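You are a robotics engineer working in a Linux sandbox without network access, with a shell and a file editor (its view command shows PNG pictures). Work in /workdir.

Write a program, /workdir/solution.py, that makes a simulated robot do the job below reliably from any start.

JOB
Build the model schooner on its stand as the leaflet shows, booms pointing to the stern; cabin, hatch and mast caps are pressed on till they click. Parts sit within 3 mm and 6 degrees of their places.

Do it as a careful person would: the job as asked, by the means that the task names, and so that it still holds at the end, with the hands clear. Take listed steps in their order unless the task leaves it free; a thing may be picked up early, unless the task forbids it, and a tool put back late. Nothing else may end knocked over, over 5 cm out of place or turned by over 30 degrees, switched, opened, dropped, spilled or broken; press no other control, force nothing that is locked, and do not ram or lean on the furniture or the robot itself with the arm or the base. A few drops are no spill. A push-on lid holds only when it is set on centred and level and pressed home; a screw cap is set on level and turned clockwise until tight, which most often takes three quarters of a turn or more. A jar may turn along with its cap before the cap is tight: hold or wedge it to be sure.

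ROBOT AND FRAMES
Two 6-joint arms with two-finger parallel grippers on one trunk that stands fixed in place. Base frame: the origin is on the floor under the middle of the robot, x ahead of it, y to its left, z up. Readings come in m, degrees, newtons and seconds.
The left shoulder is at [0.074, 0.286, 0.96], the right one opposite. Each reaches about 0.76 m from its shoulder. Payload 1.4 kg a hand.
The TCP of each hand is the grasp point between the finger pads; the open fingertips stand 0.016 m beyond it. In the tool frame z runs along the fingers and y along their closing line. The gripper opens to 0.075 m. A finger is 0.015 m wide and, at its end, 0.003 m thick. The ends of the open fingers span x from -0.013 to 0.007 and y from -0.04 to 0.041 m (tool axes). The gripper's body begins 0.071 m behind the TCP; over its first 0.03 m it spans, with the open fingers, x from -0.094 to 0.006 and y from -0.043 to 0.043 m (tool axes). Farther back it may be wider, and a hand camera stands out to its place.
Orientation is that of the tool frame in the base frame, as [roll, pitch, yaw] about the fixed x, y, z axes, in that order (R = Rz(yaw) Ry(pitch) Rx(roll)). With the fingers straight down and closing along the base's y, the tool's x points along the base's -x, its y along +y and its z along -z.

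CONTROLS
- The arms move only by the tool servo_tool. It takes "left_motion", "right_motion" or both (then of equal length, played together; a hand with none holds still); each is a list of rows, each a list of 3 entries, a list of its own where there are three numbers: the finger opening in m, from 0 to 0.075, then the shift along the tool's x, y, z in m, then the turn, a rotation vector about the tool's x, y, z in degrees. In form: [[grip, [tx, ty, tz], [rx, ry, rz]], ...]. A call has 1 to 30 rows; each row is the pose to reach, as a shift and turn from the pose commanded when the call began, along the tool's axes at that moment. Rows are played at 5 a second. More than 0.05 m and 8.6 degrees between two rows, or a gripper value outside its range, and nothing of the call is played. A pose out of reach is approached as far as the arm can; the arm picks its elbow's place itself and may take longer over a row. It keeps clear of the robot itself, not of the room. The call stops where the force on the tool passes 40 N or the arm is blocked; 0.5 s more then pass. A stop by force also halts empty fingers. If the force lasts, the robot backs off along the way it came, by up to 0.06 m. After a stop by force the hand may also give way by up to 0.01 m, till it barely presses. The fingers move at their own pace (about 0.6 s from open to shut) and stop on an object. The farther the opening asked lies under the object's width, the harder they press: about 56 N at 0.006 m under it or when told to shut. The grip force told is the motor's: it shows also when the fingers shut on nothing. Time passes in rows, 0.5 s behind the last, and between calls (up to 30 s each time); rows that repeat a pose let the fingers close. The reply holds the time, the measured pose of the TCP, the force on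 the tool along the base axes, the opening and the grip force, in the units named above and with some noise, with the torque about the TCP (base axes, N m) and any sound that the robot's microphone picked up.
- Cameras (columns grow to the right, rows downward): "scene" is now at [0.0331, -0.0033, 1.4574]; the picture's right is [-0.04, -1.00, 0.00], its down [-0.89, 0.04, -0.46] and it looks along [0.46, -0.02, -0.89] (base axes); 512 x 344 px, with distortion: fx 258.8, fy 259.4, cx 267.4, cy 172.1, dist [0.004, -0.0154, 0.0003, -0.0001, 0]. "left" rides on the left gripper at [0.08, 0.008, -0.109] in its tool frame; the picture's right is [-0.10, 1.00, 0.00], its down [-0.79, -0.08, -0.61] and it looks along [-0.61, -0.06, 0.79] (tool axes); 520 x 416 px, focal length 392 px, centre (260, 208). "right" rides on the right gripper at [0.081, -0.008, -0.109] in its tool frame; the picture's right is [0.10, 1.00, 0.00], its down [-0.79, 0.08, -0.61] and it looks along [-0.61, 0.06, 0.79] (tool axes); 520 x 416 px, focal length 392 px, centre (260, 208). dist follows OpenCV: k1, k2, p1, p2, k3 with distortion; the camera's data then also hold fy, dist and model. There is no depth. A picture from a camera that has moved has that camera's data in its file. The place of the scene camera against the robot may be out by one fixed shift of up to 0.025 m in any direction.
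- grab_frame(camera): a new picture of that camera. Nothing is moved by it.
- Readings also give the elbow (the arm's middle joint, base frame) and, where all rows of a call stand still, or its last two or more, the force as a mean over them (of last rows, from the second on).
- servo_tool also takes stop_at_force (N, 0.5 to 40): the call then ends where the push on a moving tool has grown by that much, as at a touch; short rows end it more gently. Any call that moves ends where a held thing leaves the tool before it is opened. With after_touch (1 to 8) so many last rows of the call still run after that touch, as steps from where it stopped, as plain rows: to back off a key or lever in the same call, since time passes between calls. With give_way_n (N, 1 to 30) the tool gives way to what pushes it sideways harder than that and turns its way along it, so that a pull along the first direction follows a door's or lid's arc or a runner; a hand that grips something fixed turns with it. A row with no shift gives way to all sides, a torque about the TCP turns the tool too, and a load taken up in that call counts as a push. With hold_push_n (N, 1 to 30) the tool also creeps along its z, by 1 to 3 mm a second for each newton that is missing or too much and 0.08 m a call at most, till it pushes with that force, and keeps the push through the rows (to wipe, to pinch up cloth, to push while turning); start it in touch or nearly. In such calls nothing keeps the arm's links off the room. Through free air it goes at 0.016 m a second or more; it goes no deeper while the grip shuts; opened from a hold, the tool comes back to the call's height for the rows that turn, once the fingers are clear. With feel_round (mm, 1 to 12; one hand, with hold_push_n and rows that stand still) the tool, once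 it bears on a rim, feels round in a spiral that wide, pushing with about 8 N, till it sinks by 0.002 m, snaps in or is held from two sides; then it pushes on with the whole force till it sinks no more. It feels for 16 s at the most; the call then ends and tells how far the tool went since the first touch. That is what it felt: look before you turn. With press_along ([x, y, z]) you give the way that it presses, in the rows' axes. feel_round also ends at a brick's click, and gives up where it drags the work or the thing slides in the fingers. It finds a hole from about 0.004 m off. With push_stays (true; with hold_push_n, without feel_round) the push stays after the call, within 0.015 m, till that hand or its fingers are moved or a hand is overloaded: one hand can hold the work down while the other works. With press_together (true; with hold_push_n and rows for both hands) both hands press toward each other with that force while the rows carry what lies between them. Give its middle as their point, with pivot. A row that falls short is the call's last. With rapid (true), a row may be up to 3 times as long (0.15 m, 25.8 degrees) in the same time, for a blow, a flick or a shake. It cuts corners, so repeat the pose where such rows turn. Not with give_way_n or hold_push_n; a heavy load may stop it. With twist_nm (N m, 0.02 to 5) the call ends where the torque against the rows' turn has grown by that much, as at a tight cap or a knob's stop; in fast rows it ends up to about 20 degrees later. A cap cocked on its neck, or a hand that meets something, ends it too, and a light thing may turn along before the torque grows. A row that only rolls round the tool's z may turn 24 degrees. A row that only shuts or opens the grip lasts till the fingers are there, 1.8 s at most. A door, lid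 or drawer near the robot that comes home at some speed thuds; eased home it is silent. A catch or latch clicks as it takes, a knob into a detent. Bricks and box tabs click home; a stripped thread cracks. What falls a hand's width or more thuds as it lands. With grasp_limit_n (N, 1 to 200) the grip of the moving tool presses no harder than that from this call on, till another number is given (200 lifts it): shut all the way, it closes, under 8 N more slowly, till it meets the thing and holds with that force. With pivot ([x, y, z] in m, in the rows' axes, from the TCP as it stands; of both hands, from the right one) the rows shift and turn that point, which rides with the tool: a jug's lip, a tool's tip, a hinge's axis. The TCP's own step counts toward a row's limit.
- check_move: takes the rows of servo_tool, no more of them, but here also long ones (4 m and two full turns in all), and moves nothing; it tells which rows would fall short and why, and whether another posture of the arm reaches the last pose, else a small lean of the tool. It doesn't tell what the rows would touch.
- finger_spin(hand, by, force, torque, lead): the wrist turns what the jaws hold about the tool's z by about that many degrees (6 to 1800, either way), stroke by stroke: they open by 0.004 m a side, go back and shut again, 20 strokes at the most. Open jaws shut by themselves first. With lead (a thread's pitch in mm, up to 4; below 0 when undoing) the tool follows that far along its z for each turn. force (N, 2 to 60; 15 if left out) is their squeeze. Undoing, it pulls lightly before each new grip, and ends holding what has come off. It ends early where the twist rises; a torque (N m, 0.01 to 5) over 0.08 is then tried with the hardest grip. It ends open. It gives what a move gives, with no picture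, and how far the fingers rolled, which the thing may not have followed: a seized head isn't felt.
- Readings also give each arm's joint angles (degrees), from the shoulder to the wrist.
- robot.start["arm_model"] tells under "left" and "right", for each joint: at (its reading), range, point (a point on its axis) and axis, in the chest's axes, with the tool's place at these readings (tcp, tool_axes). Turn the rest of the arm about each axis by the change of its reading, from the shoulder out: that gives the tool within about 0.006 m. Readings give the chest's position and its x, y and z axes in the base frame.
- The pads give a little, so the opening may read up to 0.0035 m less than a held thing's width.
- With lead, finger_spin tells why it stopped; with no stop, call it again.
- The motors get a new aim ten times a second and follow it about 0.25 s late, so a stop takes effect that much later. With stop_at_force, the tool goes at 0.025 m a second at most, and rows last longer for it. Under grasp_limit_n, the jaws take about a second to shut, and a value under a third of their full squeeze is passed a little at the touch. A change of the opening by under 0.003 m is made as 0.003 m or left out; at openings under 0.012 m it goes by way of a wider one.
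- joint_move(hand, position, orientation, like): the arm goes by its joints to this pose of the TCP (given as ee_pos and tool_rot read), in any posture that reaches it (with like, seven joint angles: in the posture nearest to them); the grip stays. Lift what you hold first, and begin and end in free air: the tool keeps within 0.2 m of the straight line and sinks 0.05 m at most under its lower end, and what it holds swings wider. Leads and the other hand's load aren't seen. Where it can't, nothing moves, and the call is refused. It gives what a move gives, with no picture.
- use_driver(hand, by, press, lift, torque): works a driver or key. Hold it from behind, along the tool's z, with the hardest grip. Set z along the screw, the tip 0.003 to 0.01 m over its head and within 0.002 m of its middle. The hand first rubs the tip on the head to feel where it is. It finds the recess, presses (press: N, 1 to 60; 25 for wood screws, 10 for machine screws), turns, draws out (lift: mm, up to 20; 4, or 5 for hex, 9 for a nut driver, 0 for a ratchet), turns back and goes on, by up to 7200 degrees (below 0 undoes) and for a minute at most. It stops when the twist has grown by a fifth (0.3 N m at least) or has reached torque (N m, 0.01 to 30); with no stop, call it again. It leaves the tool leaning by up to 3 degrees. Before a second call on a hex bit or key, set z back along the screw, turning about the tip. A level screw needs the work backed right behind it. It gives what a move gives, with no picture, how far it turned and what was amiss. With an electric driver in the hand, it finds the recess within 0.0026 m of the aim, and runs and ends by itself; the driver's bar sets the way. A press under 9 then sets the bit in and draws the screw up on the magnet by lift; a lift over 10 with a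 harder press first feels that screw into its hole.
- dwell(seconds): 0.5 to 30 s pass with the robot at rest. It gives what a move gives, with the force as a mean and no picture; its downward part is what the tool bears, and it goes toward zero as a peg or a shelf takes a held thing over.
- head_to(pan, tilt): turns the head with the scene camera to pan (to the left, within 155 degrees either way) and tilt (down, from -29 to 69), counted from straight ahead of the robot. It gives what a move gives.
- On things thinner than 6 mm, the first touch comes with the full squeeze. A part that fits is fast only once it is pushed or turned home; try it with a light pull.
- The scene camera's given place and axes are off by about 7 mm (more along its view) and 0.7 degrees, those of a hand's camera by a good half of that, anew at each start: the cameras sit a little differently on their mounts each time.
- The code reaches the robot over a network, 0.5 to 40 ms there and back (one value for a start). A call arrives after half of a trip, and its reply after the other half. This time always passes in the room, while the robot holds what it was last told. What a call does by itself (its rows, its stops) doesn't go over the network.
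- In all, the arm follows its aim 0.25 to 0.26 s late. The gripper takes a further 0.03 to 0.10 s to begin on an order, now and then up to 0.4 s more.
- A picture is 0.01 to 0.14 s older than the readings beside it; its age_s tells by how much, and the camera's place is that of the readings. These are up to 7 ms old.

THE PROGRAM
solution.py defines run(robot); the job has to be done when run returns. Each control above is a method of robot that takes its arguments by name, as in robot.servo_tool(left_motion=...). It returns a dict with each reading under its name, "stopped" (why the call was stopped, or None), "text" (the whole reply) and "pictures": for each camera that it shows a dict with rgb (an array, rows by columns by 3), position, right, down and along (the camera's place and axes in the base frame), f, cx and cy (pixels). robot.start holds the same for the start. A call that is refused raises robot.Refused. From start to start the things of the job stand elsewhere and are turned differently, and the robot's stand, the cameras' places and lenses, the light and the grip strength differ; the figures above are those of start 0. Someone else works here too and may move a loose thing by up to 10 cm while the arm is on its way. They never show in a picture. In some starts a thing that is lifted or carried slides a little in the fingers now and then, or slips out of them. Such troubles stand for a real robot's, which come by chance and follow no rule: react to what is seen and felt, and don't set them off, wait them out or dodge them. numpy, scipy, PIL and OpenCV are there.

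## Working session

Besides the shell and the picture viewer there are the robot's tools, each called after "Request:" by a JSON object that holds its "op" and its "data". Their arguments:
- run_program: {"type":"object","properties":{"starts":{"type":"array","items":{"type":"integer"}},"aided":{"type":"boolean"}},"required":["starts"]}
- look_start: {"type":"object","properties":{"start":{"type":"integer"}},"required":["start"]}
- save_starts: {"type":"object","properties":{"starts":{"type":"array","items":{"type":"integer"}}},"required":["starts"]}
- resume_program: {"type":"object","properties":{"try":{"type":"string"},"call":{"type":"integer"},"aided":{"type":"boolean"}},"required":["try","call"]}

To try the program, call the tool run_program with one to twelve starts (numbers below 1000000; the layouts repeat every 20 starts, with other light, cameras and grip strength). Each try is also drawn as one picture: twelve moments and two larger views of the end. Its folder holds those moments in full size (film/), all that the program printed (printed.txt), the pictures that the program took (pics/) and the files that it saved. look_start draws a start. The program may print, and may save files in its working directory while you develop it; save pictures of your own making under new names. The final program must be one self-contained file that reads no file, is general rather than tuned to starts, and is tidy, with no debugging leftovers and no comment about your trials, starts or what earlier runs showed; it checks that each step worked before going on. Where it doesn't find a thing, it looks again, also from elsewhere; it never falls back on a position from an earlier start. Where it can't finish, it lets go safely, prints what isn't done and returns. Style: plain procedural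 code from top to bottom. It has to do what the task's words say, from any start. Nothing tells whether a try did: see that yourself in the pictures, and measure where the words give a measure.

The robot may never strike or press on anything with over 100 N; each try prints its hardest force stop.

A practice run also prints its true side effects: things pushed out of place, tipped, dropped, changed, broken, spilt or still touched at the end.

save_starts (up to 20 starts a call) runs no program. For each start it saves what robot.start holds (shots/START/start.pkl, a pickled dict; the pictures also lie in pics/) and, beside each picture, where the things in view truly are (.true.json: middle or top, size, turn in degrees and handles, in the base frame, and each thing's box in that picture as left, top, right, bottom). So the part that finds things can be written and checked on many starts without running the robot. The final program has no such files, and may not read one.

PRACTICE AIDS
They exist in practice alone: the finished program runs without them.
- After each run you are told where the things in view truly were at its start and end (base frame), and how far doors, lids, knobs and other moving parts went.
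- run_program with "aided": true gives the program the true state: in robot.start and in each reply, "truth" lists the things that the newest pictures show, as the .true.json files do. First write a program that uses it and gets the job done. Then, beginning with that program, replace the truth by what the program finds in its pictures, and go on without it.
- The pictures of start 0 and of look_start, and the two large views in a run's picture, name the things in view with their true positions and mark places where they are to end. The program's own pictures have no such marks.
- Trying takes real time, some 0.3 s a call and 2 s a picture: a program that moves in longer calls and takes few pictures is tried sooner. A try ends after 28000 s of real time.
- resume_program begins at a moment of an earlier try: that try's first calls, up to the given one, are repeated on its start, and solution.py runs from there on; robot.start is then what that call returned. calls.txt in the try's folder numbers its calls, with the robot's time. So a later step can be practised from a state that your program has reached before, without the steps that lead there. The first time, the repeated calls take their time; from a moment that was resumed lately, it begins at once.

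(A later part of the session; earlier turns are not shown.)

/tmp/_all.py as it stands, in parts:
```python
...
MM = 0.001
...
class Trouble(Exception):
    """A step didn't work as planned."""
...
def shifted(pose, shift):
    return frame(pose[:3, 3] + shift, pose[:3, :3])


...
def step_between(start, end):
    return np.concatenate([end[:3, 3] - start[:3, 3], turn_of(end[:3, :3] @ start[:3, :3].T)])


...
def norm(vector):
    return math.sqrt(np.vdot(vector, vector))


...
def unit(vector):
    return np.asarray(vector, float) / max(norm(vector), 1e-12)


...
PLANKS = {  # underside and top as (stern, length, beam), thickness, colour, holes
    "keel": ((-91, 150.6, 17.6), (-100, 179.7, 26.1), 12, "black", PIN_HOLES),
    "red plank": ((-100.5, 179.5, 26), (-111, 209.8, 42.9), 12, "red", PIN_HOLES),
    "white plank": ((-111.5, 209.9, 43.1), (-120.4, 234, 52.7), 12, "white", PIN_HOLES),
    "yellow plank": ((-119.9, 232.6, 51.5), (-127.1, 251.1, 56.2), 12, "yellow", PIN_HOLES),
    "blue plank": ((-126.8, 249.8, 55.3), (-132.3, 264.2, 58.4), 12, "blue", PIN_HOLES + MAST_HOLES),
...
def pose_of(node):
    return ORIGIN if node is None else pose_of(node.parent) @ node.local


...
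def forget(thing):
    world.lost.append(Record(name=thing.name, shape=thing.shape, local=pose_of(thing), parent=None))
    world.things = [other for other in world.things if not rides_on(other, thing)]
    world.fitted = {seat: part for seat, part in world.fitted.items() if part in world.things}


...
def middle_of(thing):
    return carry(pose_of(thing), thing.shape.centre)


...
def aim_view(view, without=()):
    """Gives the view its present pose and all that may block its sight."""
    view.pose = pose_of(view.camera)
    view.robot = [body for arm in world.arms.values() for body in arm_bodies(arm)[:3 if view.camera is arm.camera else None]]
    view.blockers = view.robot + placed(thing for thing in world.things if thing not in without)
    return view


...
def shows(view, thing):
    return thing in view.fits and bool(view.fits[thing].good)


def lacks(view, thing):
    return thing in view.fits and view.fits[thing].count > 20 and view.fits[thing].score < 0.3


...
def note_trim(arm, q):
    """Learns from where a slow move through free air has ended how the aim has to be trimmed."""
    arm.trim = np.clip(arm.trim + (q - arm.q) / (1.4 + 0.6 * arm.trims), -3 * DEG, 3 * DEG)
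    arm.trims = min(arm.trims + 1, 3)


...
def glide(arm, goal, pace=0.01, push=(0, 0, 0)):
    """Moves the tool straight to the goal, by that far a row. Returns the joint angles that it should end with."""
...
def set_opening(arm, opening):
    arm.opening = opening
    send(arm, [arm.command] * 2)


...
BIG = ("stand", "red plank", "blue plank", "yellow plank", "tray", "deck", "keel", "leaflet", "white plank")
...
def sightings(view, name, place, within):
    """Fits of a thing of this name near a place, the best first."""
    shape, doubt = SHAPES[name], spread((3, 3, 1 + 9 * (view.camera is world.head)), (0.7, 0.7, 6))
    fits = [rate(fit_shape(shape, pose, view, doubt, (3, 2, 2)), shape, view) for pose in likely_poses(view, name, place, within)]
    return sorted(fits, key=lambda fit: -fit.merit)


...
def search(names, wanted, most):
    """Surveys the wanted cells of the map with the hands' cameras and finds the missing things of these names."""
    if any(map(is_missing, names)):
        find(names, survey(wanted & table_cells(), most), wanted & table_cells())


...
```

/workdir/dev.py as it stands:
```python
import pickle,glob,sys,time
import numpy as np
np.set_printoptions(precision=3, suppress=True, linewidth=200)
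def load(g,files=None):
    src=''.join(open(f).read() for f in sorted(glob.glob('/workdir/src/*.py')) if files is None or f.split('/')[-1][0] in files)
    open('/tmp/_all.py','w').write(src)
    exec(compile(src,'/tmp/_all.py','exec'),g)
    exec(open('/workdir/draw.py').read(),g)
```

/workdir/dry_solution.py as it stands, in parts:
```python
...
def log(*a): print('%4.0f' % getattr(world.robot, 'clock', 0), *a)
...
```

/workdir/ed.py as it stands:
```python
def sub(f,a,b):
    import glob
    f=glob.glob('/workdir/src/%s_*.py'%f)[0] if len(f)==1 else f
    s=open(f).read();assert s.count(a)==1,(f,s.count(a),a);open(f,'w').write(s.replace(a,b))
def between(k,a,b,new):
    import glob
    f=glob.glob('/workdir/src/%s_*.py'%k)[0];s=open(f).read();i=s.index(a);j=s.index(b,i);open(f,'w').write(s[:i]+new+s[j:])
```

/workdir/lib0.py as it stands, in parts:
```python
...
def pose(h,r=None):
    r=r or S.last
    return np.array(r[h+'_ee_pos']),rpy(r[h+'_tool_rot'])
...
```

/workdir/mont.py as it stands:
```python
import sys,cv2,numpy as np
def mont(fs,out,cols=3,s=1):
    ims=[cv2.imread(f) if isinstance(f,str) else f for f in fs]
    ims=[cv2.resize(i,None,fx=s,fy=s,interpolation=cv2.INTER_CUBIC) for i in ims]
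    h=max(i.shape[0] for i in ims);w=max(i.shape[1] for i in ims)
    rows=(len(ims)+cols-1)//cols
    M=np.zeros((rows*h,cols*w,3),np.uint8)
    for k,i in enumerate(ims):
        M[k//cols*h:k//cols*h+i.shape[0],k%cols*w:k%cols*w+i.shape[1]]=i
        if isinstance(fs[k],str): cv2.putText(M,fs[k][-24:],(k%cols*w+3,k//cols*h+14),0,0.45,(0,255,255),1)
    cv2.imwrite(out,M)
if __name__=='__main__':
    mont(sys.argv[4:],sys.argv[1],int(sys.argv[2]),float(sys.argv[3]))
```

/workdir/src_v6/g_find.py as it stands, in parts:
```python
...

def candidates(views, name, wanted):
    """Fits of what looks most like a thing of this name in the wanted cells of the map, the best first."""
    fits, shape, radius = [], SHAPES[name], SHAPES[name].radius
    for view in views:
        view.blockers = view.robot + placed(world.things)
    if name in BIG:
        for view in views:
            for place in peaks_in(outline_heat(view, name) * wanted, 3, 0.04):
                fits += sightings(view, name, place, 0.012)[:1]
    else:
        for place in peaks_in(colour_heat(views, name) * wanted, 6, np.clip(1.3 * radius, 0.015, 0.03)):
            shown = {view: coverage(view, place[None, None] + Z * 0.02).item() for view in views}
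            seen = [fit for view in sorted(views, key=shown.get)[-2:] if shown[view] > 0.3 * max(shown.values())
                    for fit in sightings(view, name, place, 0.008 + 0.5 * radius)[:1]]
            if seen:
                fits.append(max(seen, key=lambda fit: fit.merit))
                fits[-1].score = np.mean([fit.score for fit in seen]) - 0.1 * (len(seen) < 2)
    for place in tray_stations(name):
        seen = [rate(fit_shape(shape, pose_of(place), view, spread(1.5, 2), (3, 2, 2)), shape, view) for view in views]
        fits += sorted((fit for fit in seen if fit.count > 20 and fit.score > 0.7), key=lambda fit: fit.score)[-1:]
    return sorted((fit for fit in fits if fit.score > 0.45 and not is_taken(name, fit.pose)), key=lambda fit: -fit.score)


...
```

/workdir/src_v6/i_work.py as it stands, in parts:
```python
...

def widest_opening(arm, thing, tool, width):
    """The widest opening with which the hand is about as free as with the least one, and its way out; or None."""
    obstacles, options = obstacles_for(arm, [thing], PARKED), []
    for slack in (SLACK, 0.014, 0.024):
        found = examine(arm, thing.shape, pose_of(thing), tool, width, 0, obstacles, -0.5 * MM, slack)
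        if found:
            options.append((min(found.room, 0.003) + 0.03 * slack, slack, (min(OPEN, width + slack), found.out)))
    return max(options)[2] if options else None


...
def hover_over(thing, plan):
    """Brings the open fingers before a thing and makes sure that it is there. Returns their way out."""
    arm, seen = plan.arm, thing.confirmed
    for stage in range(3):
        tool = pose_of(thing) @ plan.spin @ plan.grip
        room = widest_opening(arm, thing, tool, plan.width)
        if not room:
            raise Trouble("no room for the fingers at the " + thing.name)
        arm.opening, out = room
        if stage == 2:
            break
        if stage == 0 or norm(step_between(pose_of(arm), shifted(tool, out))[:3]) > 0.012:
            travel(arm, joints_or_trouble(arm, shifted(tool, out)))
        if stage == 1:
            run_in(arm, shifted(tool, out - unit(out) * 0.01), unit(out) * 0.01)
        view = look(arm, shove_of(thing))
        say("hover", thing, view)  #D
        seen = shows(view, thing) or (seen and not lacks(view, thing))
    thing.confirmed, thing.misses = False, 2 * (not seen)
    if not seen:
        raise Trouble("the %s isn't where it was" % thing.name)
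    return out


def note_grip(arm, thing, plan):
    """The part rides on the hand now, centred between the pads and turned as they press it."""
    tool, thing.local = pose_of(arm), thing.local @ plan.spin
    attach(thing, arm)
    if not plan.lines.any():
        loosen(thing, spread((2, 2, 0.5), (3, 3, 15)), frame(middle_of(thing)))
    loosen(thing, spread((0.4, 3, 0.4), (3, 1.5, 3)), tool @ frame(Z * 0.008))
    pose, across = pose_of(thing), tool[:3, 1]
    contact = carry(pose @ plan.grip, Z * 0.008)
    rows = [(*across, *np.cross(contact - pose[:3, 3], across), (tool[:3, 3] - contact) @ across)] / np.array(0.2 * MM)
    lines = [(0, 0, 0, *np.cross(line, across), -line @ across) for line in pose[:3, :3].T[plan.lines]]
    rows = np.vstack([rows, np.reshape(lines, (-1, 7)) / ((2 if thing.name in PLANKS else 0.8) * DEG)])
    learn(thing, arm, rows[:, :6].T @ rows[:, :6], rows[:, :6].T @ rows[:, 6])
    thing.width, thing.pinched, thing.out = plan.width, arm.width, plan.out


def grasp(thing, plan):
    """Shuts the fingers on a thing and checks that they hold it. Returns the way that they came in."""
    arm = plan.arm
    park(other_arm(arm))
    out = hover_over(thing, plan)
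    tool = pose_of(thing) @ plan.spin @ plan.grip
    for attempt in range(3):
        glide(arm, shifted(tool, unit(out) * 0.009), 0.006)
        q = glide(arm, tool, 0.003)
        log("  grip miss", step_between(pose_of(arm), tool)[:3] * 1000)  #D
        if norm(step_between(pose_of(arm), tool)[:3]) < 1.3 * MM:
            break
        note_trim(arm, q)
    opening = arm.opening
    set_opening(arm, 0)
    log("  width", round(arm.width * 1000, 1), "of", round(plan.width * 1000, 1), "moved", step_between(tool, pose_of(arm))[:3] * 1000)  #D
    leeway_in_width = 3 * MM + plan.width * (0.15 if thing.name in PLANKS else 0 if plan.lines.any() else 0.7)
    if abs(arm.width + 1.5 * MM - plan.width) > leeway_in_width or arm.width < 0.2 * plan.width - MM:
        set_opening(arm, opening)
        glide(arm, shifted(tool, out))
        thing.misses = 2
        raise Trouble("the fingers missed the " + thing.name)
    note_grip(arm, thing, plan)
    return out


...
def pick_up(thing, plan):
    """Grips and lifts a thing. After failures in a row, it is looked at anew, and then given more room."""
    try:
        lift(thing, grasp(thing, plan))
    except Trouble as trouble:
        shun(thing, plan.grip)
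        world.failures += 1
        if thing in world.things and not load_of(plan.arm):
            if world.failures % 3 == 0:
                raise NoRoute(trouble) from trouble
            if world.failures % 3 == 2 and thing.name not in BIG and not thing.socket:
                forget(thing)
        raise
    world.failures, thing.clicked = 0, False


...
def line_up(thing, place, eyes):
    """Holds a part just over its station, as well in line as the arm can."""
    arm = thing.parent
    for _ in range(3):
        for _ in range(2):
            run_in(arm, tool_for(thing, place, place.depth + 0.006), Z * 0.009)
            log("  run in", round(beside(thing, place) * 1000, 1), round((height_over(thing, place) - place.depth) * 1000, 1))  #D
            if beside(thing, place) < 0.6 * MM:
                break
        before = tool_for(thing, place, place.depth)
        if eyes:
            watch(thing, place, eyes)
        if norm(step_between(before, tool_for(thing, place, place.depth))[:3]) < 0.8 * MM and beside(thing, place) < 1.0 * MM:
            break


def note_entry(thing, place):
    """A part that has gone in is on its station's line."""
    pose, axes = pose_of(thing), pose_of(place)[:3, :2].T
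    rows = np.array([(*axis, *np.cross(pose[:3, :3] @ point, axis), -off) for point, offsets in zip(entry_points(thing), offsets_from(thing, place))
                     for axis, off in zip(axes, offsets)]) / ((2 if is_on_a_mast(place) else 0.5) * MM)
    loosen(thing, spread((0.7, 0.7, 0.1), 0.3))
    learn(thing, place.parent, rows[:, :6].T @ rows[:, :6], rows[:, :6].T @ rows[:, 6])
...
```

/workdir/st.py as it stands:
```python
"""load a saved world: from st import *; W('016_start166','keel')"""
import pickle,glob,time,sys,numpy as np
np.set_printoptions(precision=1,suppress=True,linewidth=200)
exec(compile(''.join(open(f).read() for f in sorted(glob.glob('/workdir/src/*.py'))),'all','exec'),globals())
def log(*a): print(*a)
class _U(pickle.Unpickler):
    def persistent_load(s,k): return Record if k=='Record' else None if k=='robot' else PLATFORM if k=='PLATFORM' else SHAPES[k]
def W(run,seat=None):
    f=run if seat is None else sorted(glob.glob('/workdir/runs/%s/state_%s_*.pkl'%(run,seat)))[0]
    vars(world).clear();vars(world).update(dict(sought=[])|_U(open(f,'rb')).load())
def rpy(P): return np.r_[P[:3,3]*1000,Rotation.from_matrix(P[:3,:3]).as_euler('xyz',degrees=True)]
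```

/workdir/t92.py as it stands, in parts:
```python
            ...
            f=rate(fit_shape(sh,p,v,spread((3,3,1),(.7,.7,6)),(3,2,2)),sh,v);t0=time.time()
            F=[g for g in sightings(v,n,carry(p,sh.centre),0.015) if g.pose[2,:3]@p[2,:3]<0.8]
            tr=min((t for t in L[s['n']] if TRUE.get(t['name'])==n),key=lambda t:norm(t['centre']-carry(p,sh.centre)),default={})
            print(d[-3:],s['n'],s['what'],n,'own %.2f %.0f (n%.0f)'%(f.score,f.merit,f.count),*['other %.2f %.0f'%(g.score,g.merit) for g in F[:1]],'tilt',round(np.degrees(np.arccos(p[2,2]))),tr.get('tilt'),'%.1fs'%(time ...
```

```bash
cd /workdir && export OMP_NUM_THREADS=1 OPENBLAS_NUM_THREADS=1; sed -i 's/ if g.pose\[2,:3\]@p\[2,:3\]<0.8\]/]/; s/F\[0\].merit>f.merit/F[0].merit>1.15*max(f.merit,0)+4/' t92.py; python t92.py 018 "hover" > v/t92a.txt & python t92.py 017 "hover" > v/t92b.txt; wait; cat v/t92a.txt v/t92b.txt | grep "<<<"
```

```text
215 217 hover bowsprit own 0.71 24 (n103) other 1.17 91 tilt 9 90 0.6s <<<
215 218 hover bowsprit own 0.71 25 (n103) other 1.11 83 tilt 9 90 0.6s <<<
181 296 hover helm own 0.60 12 (n62) other 0.75 21 tilt 92 90 0.7s <<<
186 347 hover cask own 0.66 9 (n46) other 0.77 15 tilt 180 180 0.1s <<<
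188 202 hover hatch own 0.75 26 (n82) other 0.84 35 tilt 2 None 0.6s <<<
188 203 hover hatch own 0.71 22 (n81) other 0.82 33 tilt 2 None 0.6s <<<
```

```bash
cd /workdir && python shv.py 4 4 017_start188 202:45 203:45 017_start181 296:45 017_start186 347:45; grep -A12 "#203 hover" runs/017_start188/printed.txt | cut -c1-140; grep "seat hatch" runs/017_start188/printed.txt;  grep -A6 "#296 hover" runs/017_start181/printed.txt | cut -c1-140
```

```text
1342   #203 hover hatch 0.42/0.73/81 s1 n7
1345   grip miss [ 0.8 -1.4 -0.8]
1348   grip miss [ 1.7 -1.1 -0.2]
1350   grip miss [-1.9  4.3 -2.6]
1351   width 30.8 of 31.3 moved [ 2.2 -3.9  2. ]
1352   #204 lifted hatch 0.50/0.71/72 s2 n8
1357   #205 over hatch 0.50/0.73/72 s0 deck 0.69/0.90/45 s2 n11 err [ 3 -9  1]
1367   slipped stand 0.92 0.98 [-1.1 -1.8 -0.   0.  -0.   0.4]
1367   slipped hatch 0.78 0.89 [ 0.  -0.1  0.4  0.5 -3.2 -0.3]
1367   #206 right hatch 0.60/0.89/49 s1 deck 0.77/1.04/104 s3 n6 err [ 3 -9  1]
1367   seen [-0.5  1.4  7.9]
1372   #207 right hatch 0.62/0.88/70 s1 deck 0.58/0.80/54 s2 n9 bad keel err [ 3 -9  0]
1372   seen [0.3 0.5 8.2]
1406   seat hatch [ 0.  -0.1  0.7 -0.3  0.2 -0.1] true [ 2.9 -9.6  1.3] yaw -1 tilt 0
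1826   #296 hover helm 0.49/0.70/67 s7 n4 err [5 1 0]
1829   #297 hover helm 0.48/0.68/67 s6 n4 err [5 1 0]
1832   grip miss [1.1 0.1 0.4]
1833   width 11.0 of 10.8 moved [ 0.4 -0.9  1. ]
1835   #298 lifted helm 0.48/0.60/39 s6 n3 err [ 5  2 -1]
1839   #299 over helm 0.49/0.46/37 s0 n2 err [ 5 -2 -2]
1845   put [-0.9 -0.7  1.  -0.1  0.3 -0. ]
```

View /workdir/v/a.png

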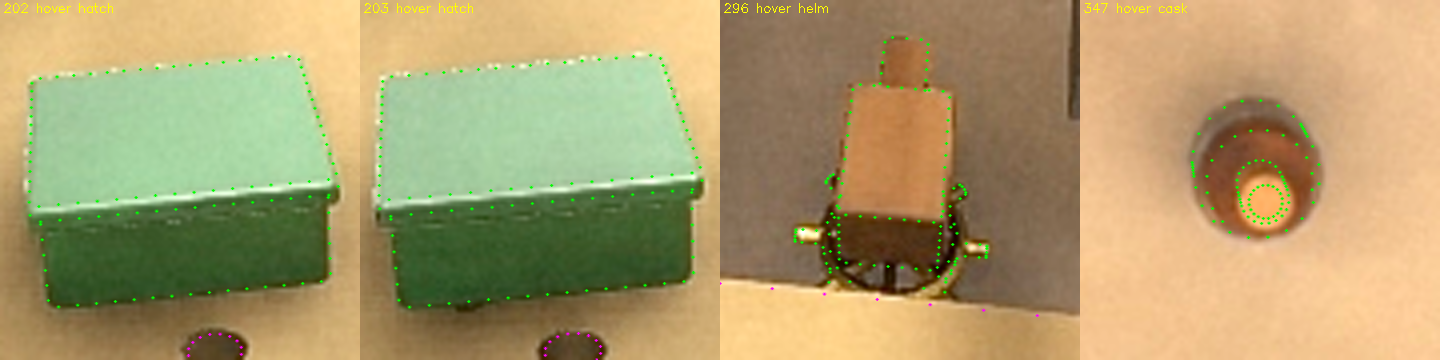

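```bash
cd /workdir && export OMP_NUM_THREADS=1 OPENBLAS_NUM_THREADS=1; cat > e_tmp.py <<'E'
from ed import *
sub('g','''def candidates(views, name, wanted):''','''def lies_otherwise(view, thing):
    """Whether a small loose part suits the view much better with another side up."""
    if thing.name in BIG or thing.socket or thing not in view.fits:
        return False
    fits = sightings(aim_view(view, [thing]), thing.name, middle_of(thing), 0.015)
    same = [fit.merit for fit in (view.fits[thing], *fits) if fit.pose[2, :3] @ pose_of(thing)[2, :3] > 0.8]
    return any(fit.merit > 1.15 * max(0, 0, *same) + 8 for fit in fits)


def candidates(views, name, wanted):''')
sub('g','max(0, 0, *same)','max([0, *same])')
sub('i','''def widest_opening(''','''def lose_track(thing):
    """A thing that the fingers have upset has to be looked for; a small one may lie with another side up now."""
    thing.misses = 2
    if thing.name not in BIG and not thing.socket:
        forget(thing)


def widest_opening(''')
sub('i','''        seen = shows(view, thing) or (seen and not lacks(view, thing))
''','''        seen = shows(view, thing) or (seen and not lacks(view, thing))
    if lies_otherwise(view, thing):
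        lose_track(thing)
        raise Trouble("the %s lies with another side up" % thing.name)
''')
between('i','''    for attempt in range(3):
        glide(arm, shifted(tool, unit(out) * 0.009), 0.006)''','''    note_grip(arm, thing, plan)
    return out''','''    for _ in range(3):
        glide(arm, shifted(tool, unit(out) * 0.009), 0.006)
        q = glide(arm, tool, 0.003)
        log("  grip miss", step_between(pose_of(arm), tool)[:3] * 1000)  #D
        miss = norm(step_between(pose_of(arm), tool)[:3])
        if not 1.3 * MM < miss < 0.01:
            break
        note_trim(arm, q)
    opening = arm.opening
    if miss < 0.01:
        set_opening(arm, 0)
    log("  width", round(arm.width * 1000, 1), "of", round(plan.width * 1000, 1), "moved", step_between(tool, pose_of(arm))[:3] * 1000)  #D
    leeway_in_width = 3 * MM + plan.width * (0.15 if thing.name in PLANKS else 0 if plan.lines.any() else 0.7)
    if arm.opening or abs(arm.width + 1.5 * MM - plan.width) > leeway_in_width or arm.width < 0.2 * plan.width - MM:
        set_opening(arm, opening)
        glide(arm, shifted(tool, out))
        lose_track(thing)
        raise Trouble("the fingers missed the " + thing.name)
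''')
sub('i','''    """Grips and lifts a thing. After failures in a row, it is looked at anew, and then given more room."""''','''    """Grips and lifts a thing. After failures in a row, it has to be given more room."""''')
print(open('ed.py').read())
E
python e_tmp.py; grep -n "def grasp" -A32 src/i_work.py; grep -h "grip miss" runs/018*/printed.txt | python -c "
import sys,re,numpy as np
v=np.array([[float(x) for x in re.search(r'\[(.*)\]',l)[1].split()] for l in sys.stdin]);n=np.linalg.norm(v,axis=1);print(len(n),np.sort(n)[-25:].round(1))"
```

```text
def sub(f,a,b):
    import glob
    f=glob.glob('/workdir/src/%s_*.py'%f)[0] if len(f)==1 else f
    s=open(f).read();assert s.count(a)==1,(f,s.count(a),a);open(f,'w').write(s.replace(a,b))
def between(k,a,b,new):
    import glob
    f=glob.glob('/workdir/src/%s_*.py'%k)[0];s=open(f).read();i=s.index(a);j=s.index(b,i);open(f,'w').write(s[:i]+new+s[j:])

81:def grasp(thing, plan):
82-    """Shuts the fingers on a thing and checks that they hold it. Returns the way that they came in."""
83-    arm = plan.arm
84-    park(other_arm(arm))
85-    out = hover_over(thing, plan)
86-    tool = pose_of(thing) @ plan.spin @ plan.grip
87-    for _ in range(3):
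88-        glide(arm, shifted(tool, unit(out) * 0.009), 0.006)
89-        q = glide(arm, tool, 0.003)
90-        log("  grip miss", step_between(pose_of(arm), tool)[:3] * 1000)  #D
91-        miss = norm(step_between(pose_of(arm), tool)[:3])
92-        if not 1.3 * MM < miss < 0.01:
93-            break
94-        note_trim(arm, q)
95-    opening = arm.opening
96-    if miss < 0.01:
97-        set_opening(arm, 0)
98-    log("  width", round(arm.width * 1000, 1), "of", round(plan.width * 1000, 1), "moved", step_between(tool, pose_of(arm))[:3] * 1000)  #D
99-    leeway_in_width = 3 * MM + plan.width * (0.15 if thing.name in PLANKS else 0 if plan.lines.any() else 0.7)
100-    if arm.opening or abs(arm.width + 1.5 * MM - plan.width) > leeway_in_width or arm.width < 0.2 * plan.width - MM:
101-        set_opening(arm, opening)
102-        glide(arm, shifted(tool, out))
103-        lose_track(thing)
104-        raise Trouble("the fingers missed the " + thing.name)
105-    note_grip(arm, thing, plan)
106-    return out
107-
108-
109-def lift(thing, out=Z * HOVER):
110-    """Takes a held thing straight up, out of its socket or off its ground; at the end of the arm's reach by the way that the hand came."""
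111-    arm, socket = thing.parent, thing.socket
112-    rise = Z * (HOVER + (socket.depth - max(0, height_over(thing, socket)) if socket else 0))
113-    goal = shifted(pose_of(arm), rise if socket or reach(arm, shifted(pose_of(arm), rise)) is not None else 0.7 * out)
483 [ 4.2  4.2  4.3  4.3  4.3  4.3  4.4  4.8  4.8  5.1  5.2  5.6  5.7  5.7
  5.8  5.8  5.9  6.9  7.  19.7 19.8 20.1 20.3 20.4 20.8]
```

```bash
cd /workdir && wc -l src/*.py && cat src/i_work.py
```

```text
   225 src/a_geom.py
   116 src/b_parts.py
    87 src/c_arm.py
   210 src/d_vision.py
   367 src/e_world.py
   342 src/f_motion.py
   277 src/g_find.py
   488 src/h_plan.py
   475 src/i_work.py
   436 src/j_main.py
  3023 total
# ---------------------------------------------------------------- picking up and putting down

def shove_of(thing):
    """The slip of a thing that has been pushed over the table; in a socket it can only be raised or turned."""
    if thing.socket:
        return thing, spread((0.2, 0.2, 6), (1, 1, 0.3) if thing.name in PLANKS else (1.5, 1.5, 22 if "gaff" in thing.name else 10))
    return thing, spread((6, 6, 0.1), (0.1, 0.1, 3 if thing.name in BIG else 10)), frame(middle_of(thing))


def slide_of(thing):
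    """The slip of a held thing between the pads."""
    return thing, spread((4, 0.4, 4), (1, 6, 1)), pose_of(thing.parent) @ frame(Z * 0.008)


def lose_track(thing):
    """A thing that the fingers have upset has to be looked for; a small one may lie with another side up now."""
    thing.misses = 2
    if thing.name not in BIG and not thing.socket:
        forget(thing)


def widest_opening(arm, thing, tool, width):
    """The widest opening with which the hand is about as free as with the least one, and its way out; or None."""
    obstacles, options = obstacles_for(arm, [thing], PARKED), []
    for slack in (SLACK, 0.014, 0.024):
        found = examine(arm, thing.shape, pose_of(thing), tool, width, 0, obstacles, -0.5 * MM, slack)
        if found:
            options.append((min(found.room, 0.003) + 0.03 * slack, slack, (min(OPEN, width + slack), found.out)))
    return max(options)[2] if options else None


def shun(thing, grip):
    """Makes grips like this one less welcome from now on."""
    grips = grips_of(thing.name)
    grips.costs += 1.0 * (abs((grips.poses - grip)[:, :3] * (1, 1, 1, 25)).max((1, 2)) < 0.3)


def hover_over(thing, plan):
    """Brings the open fingers before a thing and makes sure that it is there. Returns their way out."""
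    arm, seen = plan.arm, thing.confirmed
    for stage in range(3):
        tool = pose_of(thing) @ plan.spin @ plan.grip
        room = widest_opening(arm, thing, tool, plan.width)
        if not room:
            raise Trouble("no room for the fingers at the " + thing.name)
        arm.opening, out = room
        if stage == 2:
            break
        if stage == 0 or norm(step_between(pose_of(arm), shifted(tool, out))[:3]) > 0.012:
            travel(arm, joints_or_trouble(arm, shifted(tool, out)))
        if stage == 1:
            run_in(arm, shifted(tool, out - unit(out) * 0.01), unit(out) * 0.01)
        view = look(arm, shove_of(thing))
        say("hover", thing, view)  #D
        seen = shows(view, thing) or (seen and not lacks(view, thing))
    if lies_otherwise(view, thing):
        lose_track(thing)
        raise Trouble("the %s lies with another side up" % thing.name)
    thing.confirmed, thing.misses = False, 2 * (not seen)
    if not seen:
        raise Trouble("the %s isn't where it was" % thing.name)
    return out


def note_grip(arm, thing, plan):
    """The part rides on the hand now, centred between the pads and turned as they press it."""
    tool, thing.local = pose_of(arm), thing.local @ plan.spin
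    attach(thing, arm)
    if not plan.lines.any():
        loosen(thing, spread((2, 2, 0.5), (3, 3, 15)), frame(middle_of(thing)))
    loosen(thing, spread((0.4, 3, 0.4), (3, 1.5, 3)), tool @ frame(Z * 0.008))
    pose, across = pose_of(thing), tool[:3, 1]
    contact = carry(pose @ plan.grip, Z * 0.008)
    rows = [(*across, *np.cross(contact - pose[:3, 3], across), (tool[:3, 3] - contact) @ across)] / np.array(0.2 * MM)
    lines = [(0, 0, 0, *np.cross(line, across), -line @ across) for line in pose[:3, :3].T[plan.lines]]
    rows = np.vstack([rows, np.reshape(lines, (-1, 7)) / ((2 if thing.name in PLANKS else 0.8) * DEG)])
    learn(thing, arm, rows[:, :6].T @ rows[:, :6], rows[:, :6].T @ rows[:, 6])
    thing.width, thing.pinched, thing.out = plan.width, arm.width, plan.out


def grasp(thing, plan):
    """Shuts the fingers on a thing and checks that they hold it. Returns the way that they came in."""
    arm = plan.arm
    park(other_arm(arm))
    out = hover_over(thing, plan)
    tool = pose_of(thing) @ plan.spin @ plan.grip
    for _ in range(3):
        glide(arm, shifted(tool, unit(out) * 0.009), 0.006)
        q = glide(arm, tool, 0.003)
        log("  grip miss", step_between(pose_of(arm), tool)[:3] * 1000)  #D
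        miss = norm(step_between(pose_of(arm), tool)[:3])
        if not 1.3 * MM < miss < 0.01:
            break
        note_trim(arm, q)
    opening = arm.opening
    if miss < 0.01:
        set_opening(arm, 0)
    log("  width", round(arm.width * 1000, 1), "of", round(plan.width * 1000, 1), "moved", step_between(tool, pose_of(arm))[:3] * 1000)  #D
    leeway_in_width = 3 * MM + plan.width * (0.15 if thing.name in PLANKS else 0 if plan.lines.any() else 0.7)
    if arm.opening or abs(arm.width + 1.5 * MM - plan.width) > leeway_in_width or arm.width < 0.2 * plan.width - MM:
        set_opening(arm, opening)
        glide(arm, shifted(tool, out))
        lose_track(thing)
        raise Trouble("the fingers missed the " + thing.name)
    note_grip(arm, thing, plan)
    return out


def lift(thing, out=Z * HOVER):
    """Takes a held thing straight up, out of its socket or off its ground; at the end of the arm's reach by the way that the hand came."""
    arm, socket = thing.parent, thing.socket
    rise = Z * (HOVER + (socket.depth - max(0, height_over(thing, socket)) if socket else 0))
    goal = shifted(pose_of(arm), rise if socket or reach(arm, shifted(pose_of(arm), rise)) is not None else 0.7 * out)
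    for force in (0, 2, 5, 10):
        glide(arm, goal, 0.004, Z * force)
        if pose_of(arm)[2, 3] > goal[2, 3] - 0.007:
            thing.socket = None
            return
    let_go(thing, socket)
    raise Trouble("the %s doesn't come free" % thing.name)


def pick_up(thing, plan):
    """Grips and lifts a thing. After failures in a row, it has to be given more room."""
    try:
        lift(thing, grasp(thing, plan))
    except Trouble as trouble:
        shun(thing, plan.grip)
        world.failures += 1
        if thing in world.things and not load_of(plan.arm):
            if world.failures % 3 == 0:
                raise NoRoute(trouble) from trouble
            if world.failures % 3 == 2 and thing.name not in BIG and not thing.socket:
                forget(thing)
        raise
    world.failures, thing.clicked = 0, False


def has_slipped(thing):
    return thing.parent.width < min(thing.pinched - 2 * MM, 0.75 * thing.pinched) or thing.misses >= 4


def check_hold(thing):
    if has_slipped(thing):
        raise Trouble("the %s has slipped out of the fingers" % thing.name)


def settle(thing, place):
    """The part is taken to be down in its socket, with no more than the play that it has there."""
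    place = place.rest or place
    yaw = heading((inverse(pose_of(place)) @ pose_of(thing))[:3, 0]) * (thing.name not in (*PLANKS, *ROUND))
    lean = 1.2 if thing.name in ("mast", "jib") else 0.2 if thing.name in PLANKS else 0.7
    swing = 0.01 if thing.name in ROUND else 0.25 if thing.name in PLANKS else 2
    reset(thing, place.parent, place.local @ frame(axes=turn(Z * yaw)), spread(0.25, (lean, lean, swing)))
    thing.socket = place


def let_go(thing, socket):
    """Takes the strain off the arm, opens the fingers and draws them away."""
    arm = thing.parent
    arm.trim = np.zeros(6)
    play(arm, [arm.q] * 2)
    tool, thing.socket = pose_of(arm), socket
    attach(thing, socket and socket.parent)
    opening, out = widest_opening(arm, thing, tool, thing.width) or (min(OPEN, thing.width + SLACK), thing.out)
    set_opening(arm, opening)
    if socket:
        settle(thing, socket)
    else:
        loosen(thing, spread(1.0, 2))
    glide(arm, shifted(tool, out), 0.006)
    arm.opening = min(OPEN, opening + 0.012)


def tool_for(thing, place, height):
    """The tool's pose with the held part that high over a station."""
    pose = pose_of(place)
    return shifted(pose, (pose[:3, 2] if place.depth else Z) * height) @ inverse(thing.local)


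def bring_over(thing, place, height):
    """Carries a held part to that height over a station and sees how it sits in the fingers."""
    arm = thing.parent
    park(other_arm(arm))
    travel(arm, joints_or_trouble(arm, tool_for(thing, place, height)))
    view = look(arm, *ship_slips(), slide_of(thing))
    say("over", thing, view, place.parent or thing)  #D
    check_hold(thing)
    if room_at(arm, tool_for(thing, place, 0), thing.width, obstacles_for(arm)) < -1.5 * MM:
        raise Trouble("the %s doesn't go there as it is held" % thing.name)


def put_down(thing, place):
    arm = thing.parent
    bring_over(thing, place, HOVER)
    run_in(arm, tool_for(thing, place, 0.007), Z * 0.008)
    for below in (1.5, 4):
        glide(arm, tool_for(thing, place, -below * MM), 0.002)
        if step_between(pose_of(place), pose_of(thing))[2] < 0.5 * MM:
            break
    log("  put", step_between(pose_of(place), pose_of(thing)) * (1000, 1000, 1000, 57, 57, 57))  #D
    let_go(thing, None)
    reset(thing, None, shifted(pose_of(place.rest or place), step_between(pose_of(place), pose_of(thing))[:3] * (1, 1, 0)), spread((2, 2, 0.3), (0.5, 0.5, 3)))
    view = look(arm, shove_of(thing))
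    say("put down", thing, view)  #D
    thing.misses = 0 if shows(view, thing) else 2


# ---------------------------------------------------------------- fitting

def entry_points(thing):
    """Where a part first meets its seat, in its own frame."""
    return np.array([(0, 0, thing.shape.corners[:, 2].min())] + [(STERN_PIN * MM, 0, 0)] * (thing.name in PLANKS))


def offsets_from(thing, place):
    return carry(inverse(pose_of(place)) @ pose_of(thing), entry_points(thing)) - entry_points(thing)


def height_over(thing, place):
    return offsets_from(thing, place)[:, 2].max()


def beside(thing, place):
    """How far a part's entry is from its station's line."""
    return lengths(offsets_from(thing, place)[:, :2]).max()


def slide(thing, place, height, pace, force=0.0):
    """Moves a held part along its station's line to that height, pushing down with that force."""
    arm, start = thing.parent, height_over(thing, place)
    heights = np.linspace(start, height, math.ceil(abs(height - start) / pace) + 1)[1:]
    play(arm, [joints_for(arm.parent.local, tool_for(thing, place, each)) for each in (*heights, height)], -Z * force)


def ship_slips():
    """How the ship may have changed: the stand may have been pushed, a mast may lean over and a gaff may swing round."""
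    return ([shove_of(stand) for stand in named("stand")]
            + [(mast, spread(0.05, (3, 3, 0.05)), pose_of(mast) @ MAST_PIVOT) for mast in world.fitted.values() if mast.name == "mast"]
            + [(gaff, spread(0.05, (0.5, 0.5, 8))) for gaff in world.fitted.values() if "gaff" in gaff.name])


def is_on_a_mast(place):
    return place.parent in named("mast")


def watch(thing, place, eyes):
    """Sees where a held part and its seat are; either may have moved, which the first eye that sees it tells best."""
    views = []
    for eye in eyes:
        views.append(look(eye, *ship_slips(), *[slide_of(thing)] * (not any(shows(view, thing) for view in views))))
    for view in views: say(view.camera.parent.name, thing, view, place.parent)  #D
    log("  seen", offsets_from(thing, place).ravel() * 1000 - [0, 0, place.depth * 1000] * len(entry_points(thing)))  #D
    check_hold(thing)
    if named("stand")[0].misses >= 3:
        raise Trouble("the stand isn't where it was")


def sight_in(thing, place, earlier):
    """Sees afresh, with the other hand from two new sides, how a held part stands over its station. Returns the arms that see them."""
    arm, eyes = thing.parent, []
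    avoid = bodies_along(arm, tool_for(thing, place, 0), (0, thing.out, Z * (place.depth + HOVER)), arm.width)
    target = carry(pose_of(thing), entry_points(thing).mean(0) - Z * 0.002)
    loosen(thing, spread(0.7, 0.7))
    loosen(place.parent, spread(0.02, (0.7, 0.7, 0.02)) if is_on_a_mast(place) else spread((0.1, 0.1, 0.01), (0.01, 0.01, 0.1)))
    for _ in range(2):
        watcher = go_to_see([thing, place.parent], target, 0.2, earlier[-1:], avoid, [other_arm(arm)])
        if watcher:
            eyes = [watcher]
            watch(thing, place, eyes)
            earlier.append(pose_of(watcher.camera)[:3, 3])
    return eyes + [arm]


def line_up(thing, place, eyes):
    """Holds a part just over its station, as well in line as the arm can."""
    arm = thing.parent
    for _ in range(3):
        for _ in range(2):
            run_in(arm, tool_for(thing, place, place.depth + 0.006), Z * 0.009)
            log("  run in", round(beside(thing, place) * 1000, 1), round((height_over(thing, place) - place.depth) * 1000, 1))  #D
            if beside(thing, place) < 0.6 * MM:
                break
        before = tool_for(thing, place, place.depth)
        if eyes:
            watch(thing, place, eyes)
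        if norm(step_between(before, tool_for(thing, place, place.depth))[:3]) < 0.8 * MM and beside(thing, place) < 1.0 * MM:
            break


def note_entry(thing, place):
    """A part that has gone in is on its station's line."""
    pose, axes = pose_of(thing), pose_of(place)[:3, :2].T
    rows = np.array([(*axis, *np.cross(pose[:3, :3] @ point, axis), -off) for point, offsets in zip(entry_points(thing), offsets_from(thing, place))
                     for axis, off in zip(axes, offsets)]) / ((2 if is_on_a_mast(place) else 0.5) * MM)
    loosen(thing, spread((0.7, 0.7, 0.1), 0.3))
    learn(thing, place.parent, rows[:, :6].T @ rows[:, :6], rows[:, :6].T @ rows[:, 6])


def enter(thing, place):
    """Pecks at the hole or pin with a held part, where it is seen and round that place, till it goes in. Returns the arms that see it."""
    earlier, eyes = [pose_of(thing.parent.camera)[:3, 3]], []
    for attempt in range(12):
        radius, angle = 0.6 * MM * attempt ** 0.5 * (attempt % 4 > 0), 2.4 * attempt
        trial = Record(**vars(place))
        trial.local = place.local @ frame(turn(Z * angle) @ X * radius, turn(Z * radius * world.random.normal() * 6 * (thing.name in PLANKS)))
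        if attempt % 4 == 0 or is_on_a_mast(place):
            run_in(thing.parent, tool_for(thing, place, place.depth + 0.008), Z * 0.009)
            eyes = sight_in(thing, place, earlier)
        line_up(thing, trial, eyes if attempt % 4 == 0 else [])
        thing.socket = place
        for force in (0, 2.5):
            slide(thing, trial, place.depth - 0.009, 0.0015, force)
            log("  peck", attempt, force, offsets_from(thing, place).ravel() * 1000 - [0, 0, place.depth * 1000] * len(entry_points(thing)))  #D
            if height_over(thing, place) < place.depth - 0.005:
                break
        watch(thing, place, eyes)
        if thing.clicked or (height_over(thing, place) < place.depth - 0.0045 and beside(thing, place) < 0.005):
            note_entry(thing, place)
            return eyes
        lift(thing)
    raise Trouble("the %s doesn't go in" % thing.name)


def push_home(thing, place):
    """Slides a held part that has entered down to its seat, with more force where it sticks."""
    stuck = 0
    while stuck < 3:
        height = height_over(thing, place)
        slide(thing, place, max(height - 0.025, -2 * MM), 0.004 if height > 0.03 else 0.002, 1.0 + 3 * stuck)
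        log("  down", stuck, offsets_from(thing, place).ravel() * 1000)  #D
        if height_over(thing, place) < (0.3 + stuck) * MM:
            break
        stuck = stuck + 1 if height_over(thing, place) > height - 0.004 else 0
    if height_over(thing, place) > 0.014:
        raise Trouble("the %s sticks on its way down" % thing.name)


def press(arm, thing):
    """Presses the fingertips down where they are, harder and harder, till the part clicks."""
    q, arm.trim, last = arm.q, np.zeros(6), 0
    for force in (7, 11, 15, 19, 23, 27, 31):
        if not thing.clicked:
            play(arm, [q] * 4, -np.outer(np.linspace(last, force, 4), Z))
            log("  press", force, step_between(tool_at(arm, q), pose_of(arm))[:3] * 1000, world.robot.log[-1]["reply"][arm.name + "_force"])  #D
            last = force
    play(arm, [arm.q] * 4, -np.outer(np.linspace(0.7 * last, 0, 4), Z))


def rake_mast(thing, place, angle):
    """If a held part is on a mast, leans that toward the stern by this angle and to neither side."""
    if is_on_a_mast(place):
        mast, height = place.parent, height_over(thing, place)
        raked = mast.socket.local @ MAST_PIVOT @ frame(axes=turn(-Y * angle)) @ inverse(MAST_PIVOT)
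        reset(mast, mast.parent, raked, spread(0.25, (1, 1, 0.01)))
        glide(thing.parent, tool_for(thing, place, max(height, 0)), 0.002)


def seat_and_let_go(thing, place):
    """Pushes a held part home, till it clicks if it has to. A mast has play in its hole and is left leaning as its sail pulls it."""
    rake_mast(thing, place, 0)
    push_home(thing, place)
    if thing.name in CLICKING and not thing.clicked and height_over(thing, place) < 0.006:
        press(thing.parent, thing)
    rake_mast(thing, place, 3 * DEG)
    let_go(thing, place)


def error_of(thing, place):
    """How far a part is from its station: the distance of its middle, and its turn."""
    middle = frame(thing.shape.centre)
    error = step_between(pose_of(as_turned(thing, place)) @ middle, pose_of(thing) @ middle)
    return norm(error[:3]), norm(error[3:5] if thing.name in ROUND else error[3:])


def as_turned(thing, place):
    """Of the station's turns that are all the same to a part, the one nearest to how the part is turned."""
    spin = min(spins_of(thing.name), key=lambda spin: norm(step_between(pose_of(place) @ spin, pose_of(thing))[3:]))
    return Record(**vars(place) | dict(local=place.local @ spin))


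def is_in_line(thing, place):
    """Whether a part is in or on its station already, so that pushing and turning it will do."""
    return (thing.socket is not None and beside(thing, place) < 0.005 and height_over(thing, place) < place.depth - 0.003
            and error_of(thing, place)[1] < (70 if "gaff" in thing.name else 25) * DEG)


def transfer(thing, stations):
    """Moves a part to a final one of these stations, if need be by way of others. Returns the arms that saw it arrive."""
    for _ in range(5):
        held = thing.parent in world.arms.values()
        plan = route_to(thing, stations)
        if not plan:
            raise NoRoute("there is no way to move the " + thing.name)
        log(thing.name, plan.arm.name, "legs", sum(not each.rest for each in plan.way), "lean" * bool(plan.to.rest), "value", round(plan.value, 1), "width", round(plan.width * 1000, 1), "tilt", round(np.degrees(np.arccos(-(pose_of(thing) @ plan.spin @ plan.grip)[2, 2]))), "to", pose_of(plan.to)[:3, 3] * 1000)  #D
        stations, final = stations + [each for each in plan.way if each not in stations], plan.to.final
        if not held:
            pick_up(thing, plan)
            view = look(plan.arm, slide_of(thing))
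            say("lifted", thing, view)  #D
            check_hold(thing)
            plan = plan_route(thing, [station(pose_of(thing)), Record(**vars(plan.to) | dict(final=True))], 1)
            if not plan:
                continue
        thing.out, eyes = plan.out, [plan.arm]
        if plan.to.depth:
            bring_over(thing, plan.to, plan.to.depth + HOVER)
            eyes = enter(thing, plan.to)
            seat_and_let_go(thing, plan.to)
        else:
            put_down(thing, plan.to)
        if final:
            return eyes
        if thing.misses >= 2:
            break
    raise Trouble("the %s hasn't got to its place" % thing.name)


def adjust(thing, place):
    """Takes hold of a part that is in line with its seat and pushes and turns it home."""
    plan = plan_route(thing, [station(pose_of(thing)), station(place.local, place.parent, final=True)], 1)
    if not plan:
        raise Trouble("the %s can't be gripped where it sits" % thing.name)
    log("adjust", thing.name, plan.arm.name, np.array(error_of(thing, place)) * (1000, 57))  #D
    grasp(thing, plan)
    place = as_turned(thing, place)
    glide(plan.arm, tool_for(thing, place, max(0, height_over(thing, place)) + MM), 0.003)
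    seat_and_let_go(thing, place)
    return [plan.arm]


def touch(thing, plan, action):
    """Sets the shut fingertips on a thing, lets them act there and takes them away."""
    if not plan:
        raise Trouble("the fingertips can't get at the " + thing.name)
    arm, grip = plan[0], inverse(pose_of(thing)) @ plan[1]
    park(other_arm(arm))
    arm.opening = 0.03
    travel(arm, joints_or_trouble(arm, shifted(plan[1], way_off(plan[1]))))
    view = look(arm, *(ship_slips() if thing.socket else [shove_of(thing)]))
    say("touch", thing, view)  #D
    if lacks(view, thing) and not thing.socket:
        thing.misses = 2
        raise Trouble("the %s isn't where it was" % thing.name)
    set_opening(arm, 0)
    for _ in range(2):
        run_in(arm, shifted(pose_of(thing) @ grip, Z * 0.005), Z * 0.006)
    glide(arm, shifted(pose_of(thing) @ grip, -Z * 0.003), 0.002)
    log("  touched", step_between(pose_of(thing) @ grip, pose_of(arm))[:3] * 1000)  #D
    try:
        action(arm)
    finally:
        glide(arm, shifted(pose_of(arm), way_off(pose_of(arm))), 0.006)
        arm.opening = 0.03
    return [arm]


def press_on(thing):
    return touch(thing, plan_press(thing), lambda arm: press(arm, thing))


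def drag(thing, shift, plan):
    """Slides a thing over the table: a plank with the fingertips lightly pressed on it, anything else from behind."""
    def pull(arm):
        start, force = pose_of(arm), 3 * (thing.name in PLANKS)
        glide(arm, start, push=-Z * force)
        glide(arm, shifted(start, shift), 0.004, (unit(shift) / 2 - Z) * force)
        log("  dragged", step_between(start, pose_of(arm))[:3] * 1000, shift * 1000)  #D
        thing.local = shifted(thing.local, step_between(start, pose_of(arm))[:3] * (1, 1, 0))
        loosen(*shove_of(thing))

    touch(thing, plan, pull)
    thing.misses = 2
```

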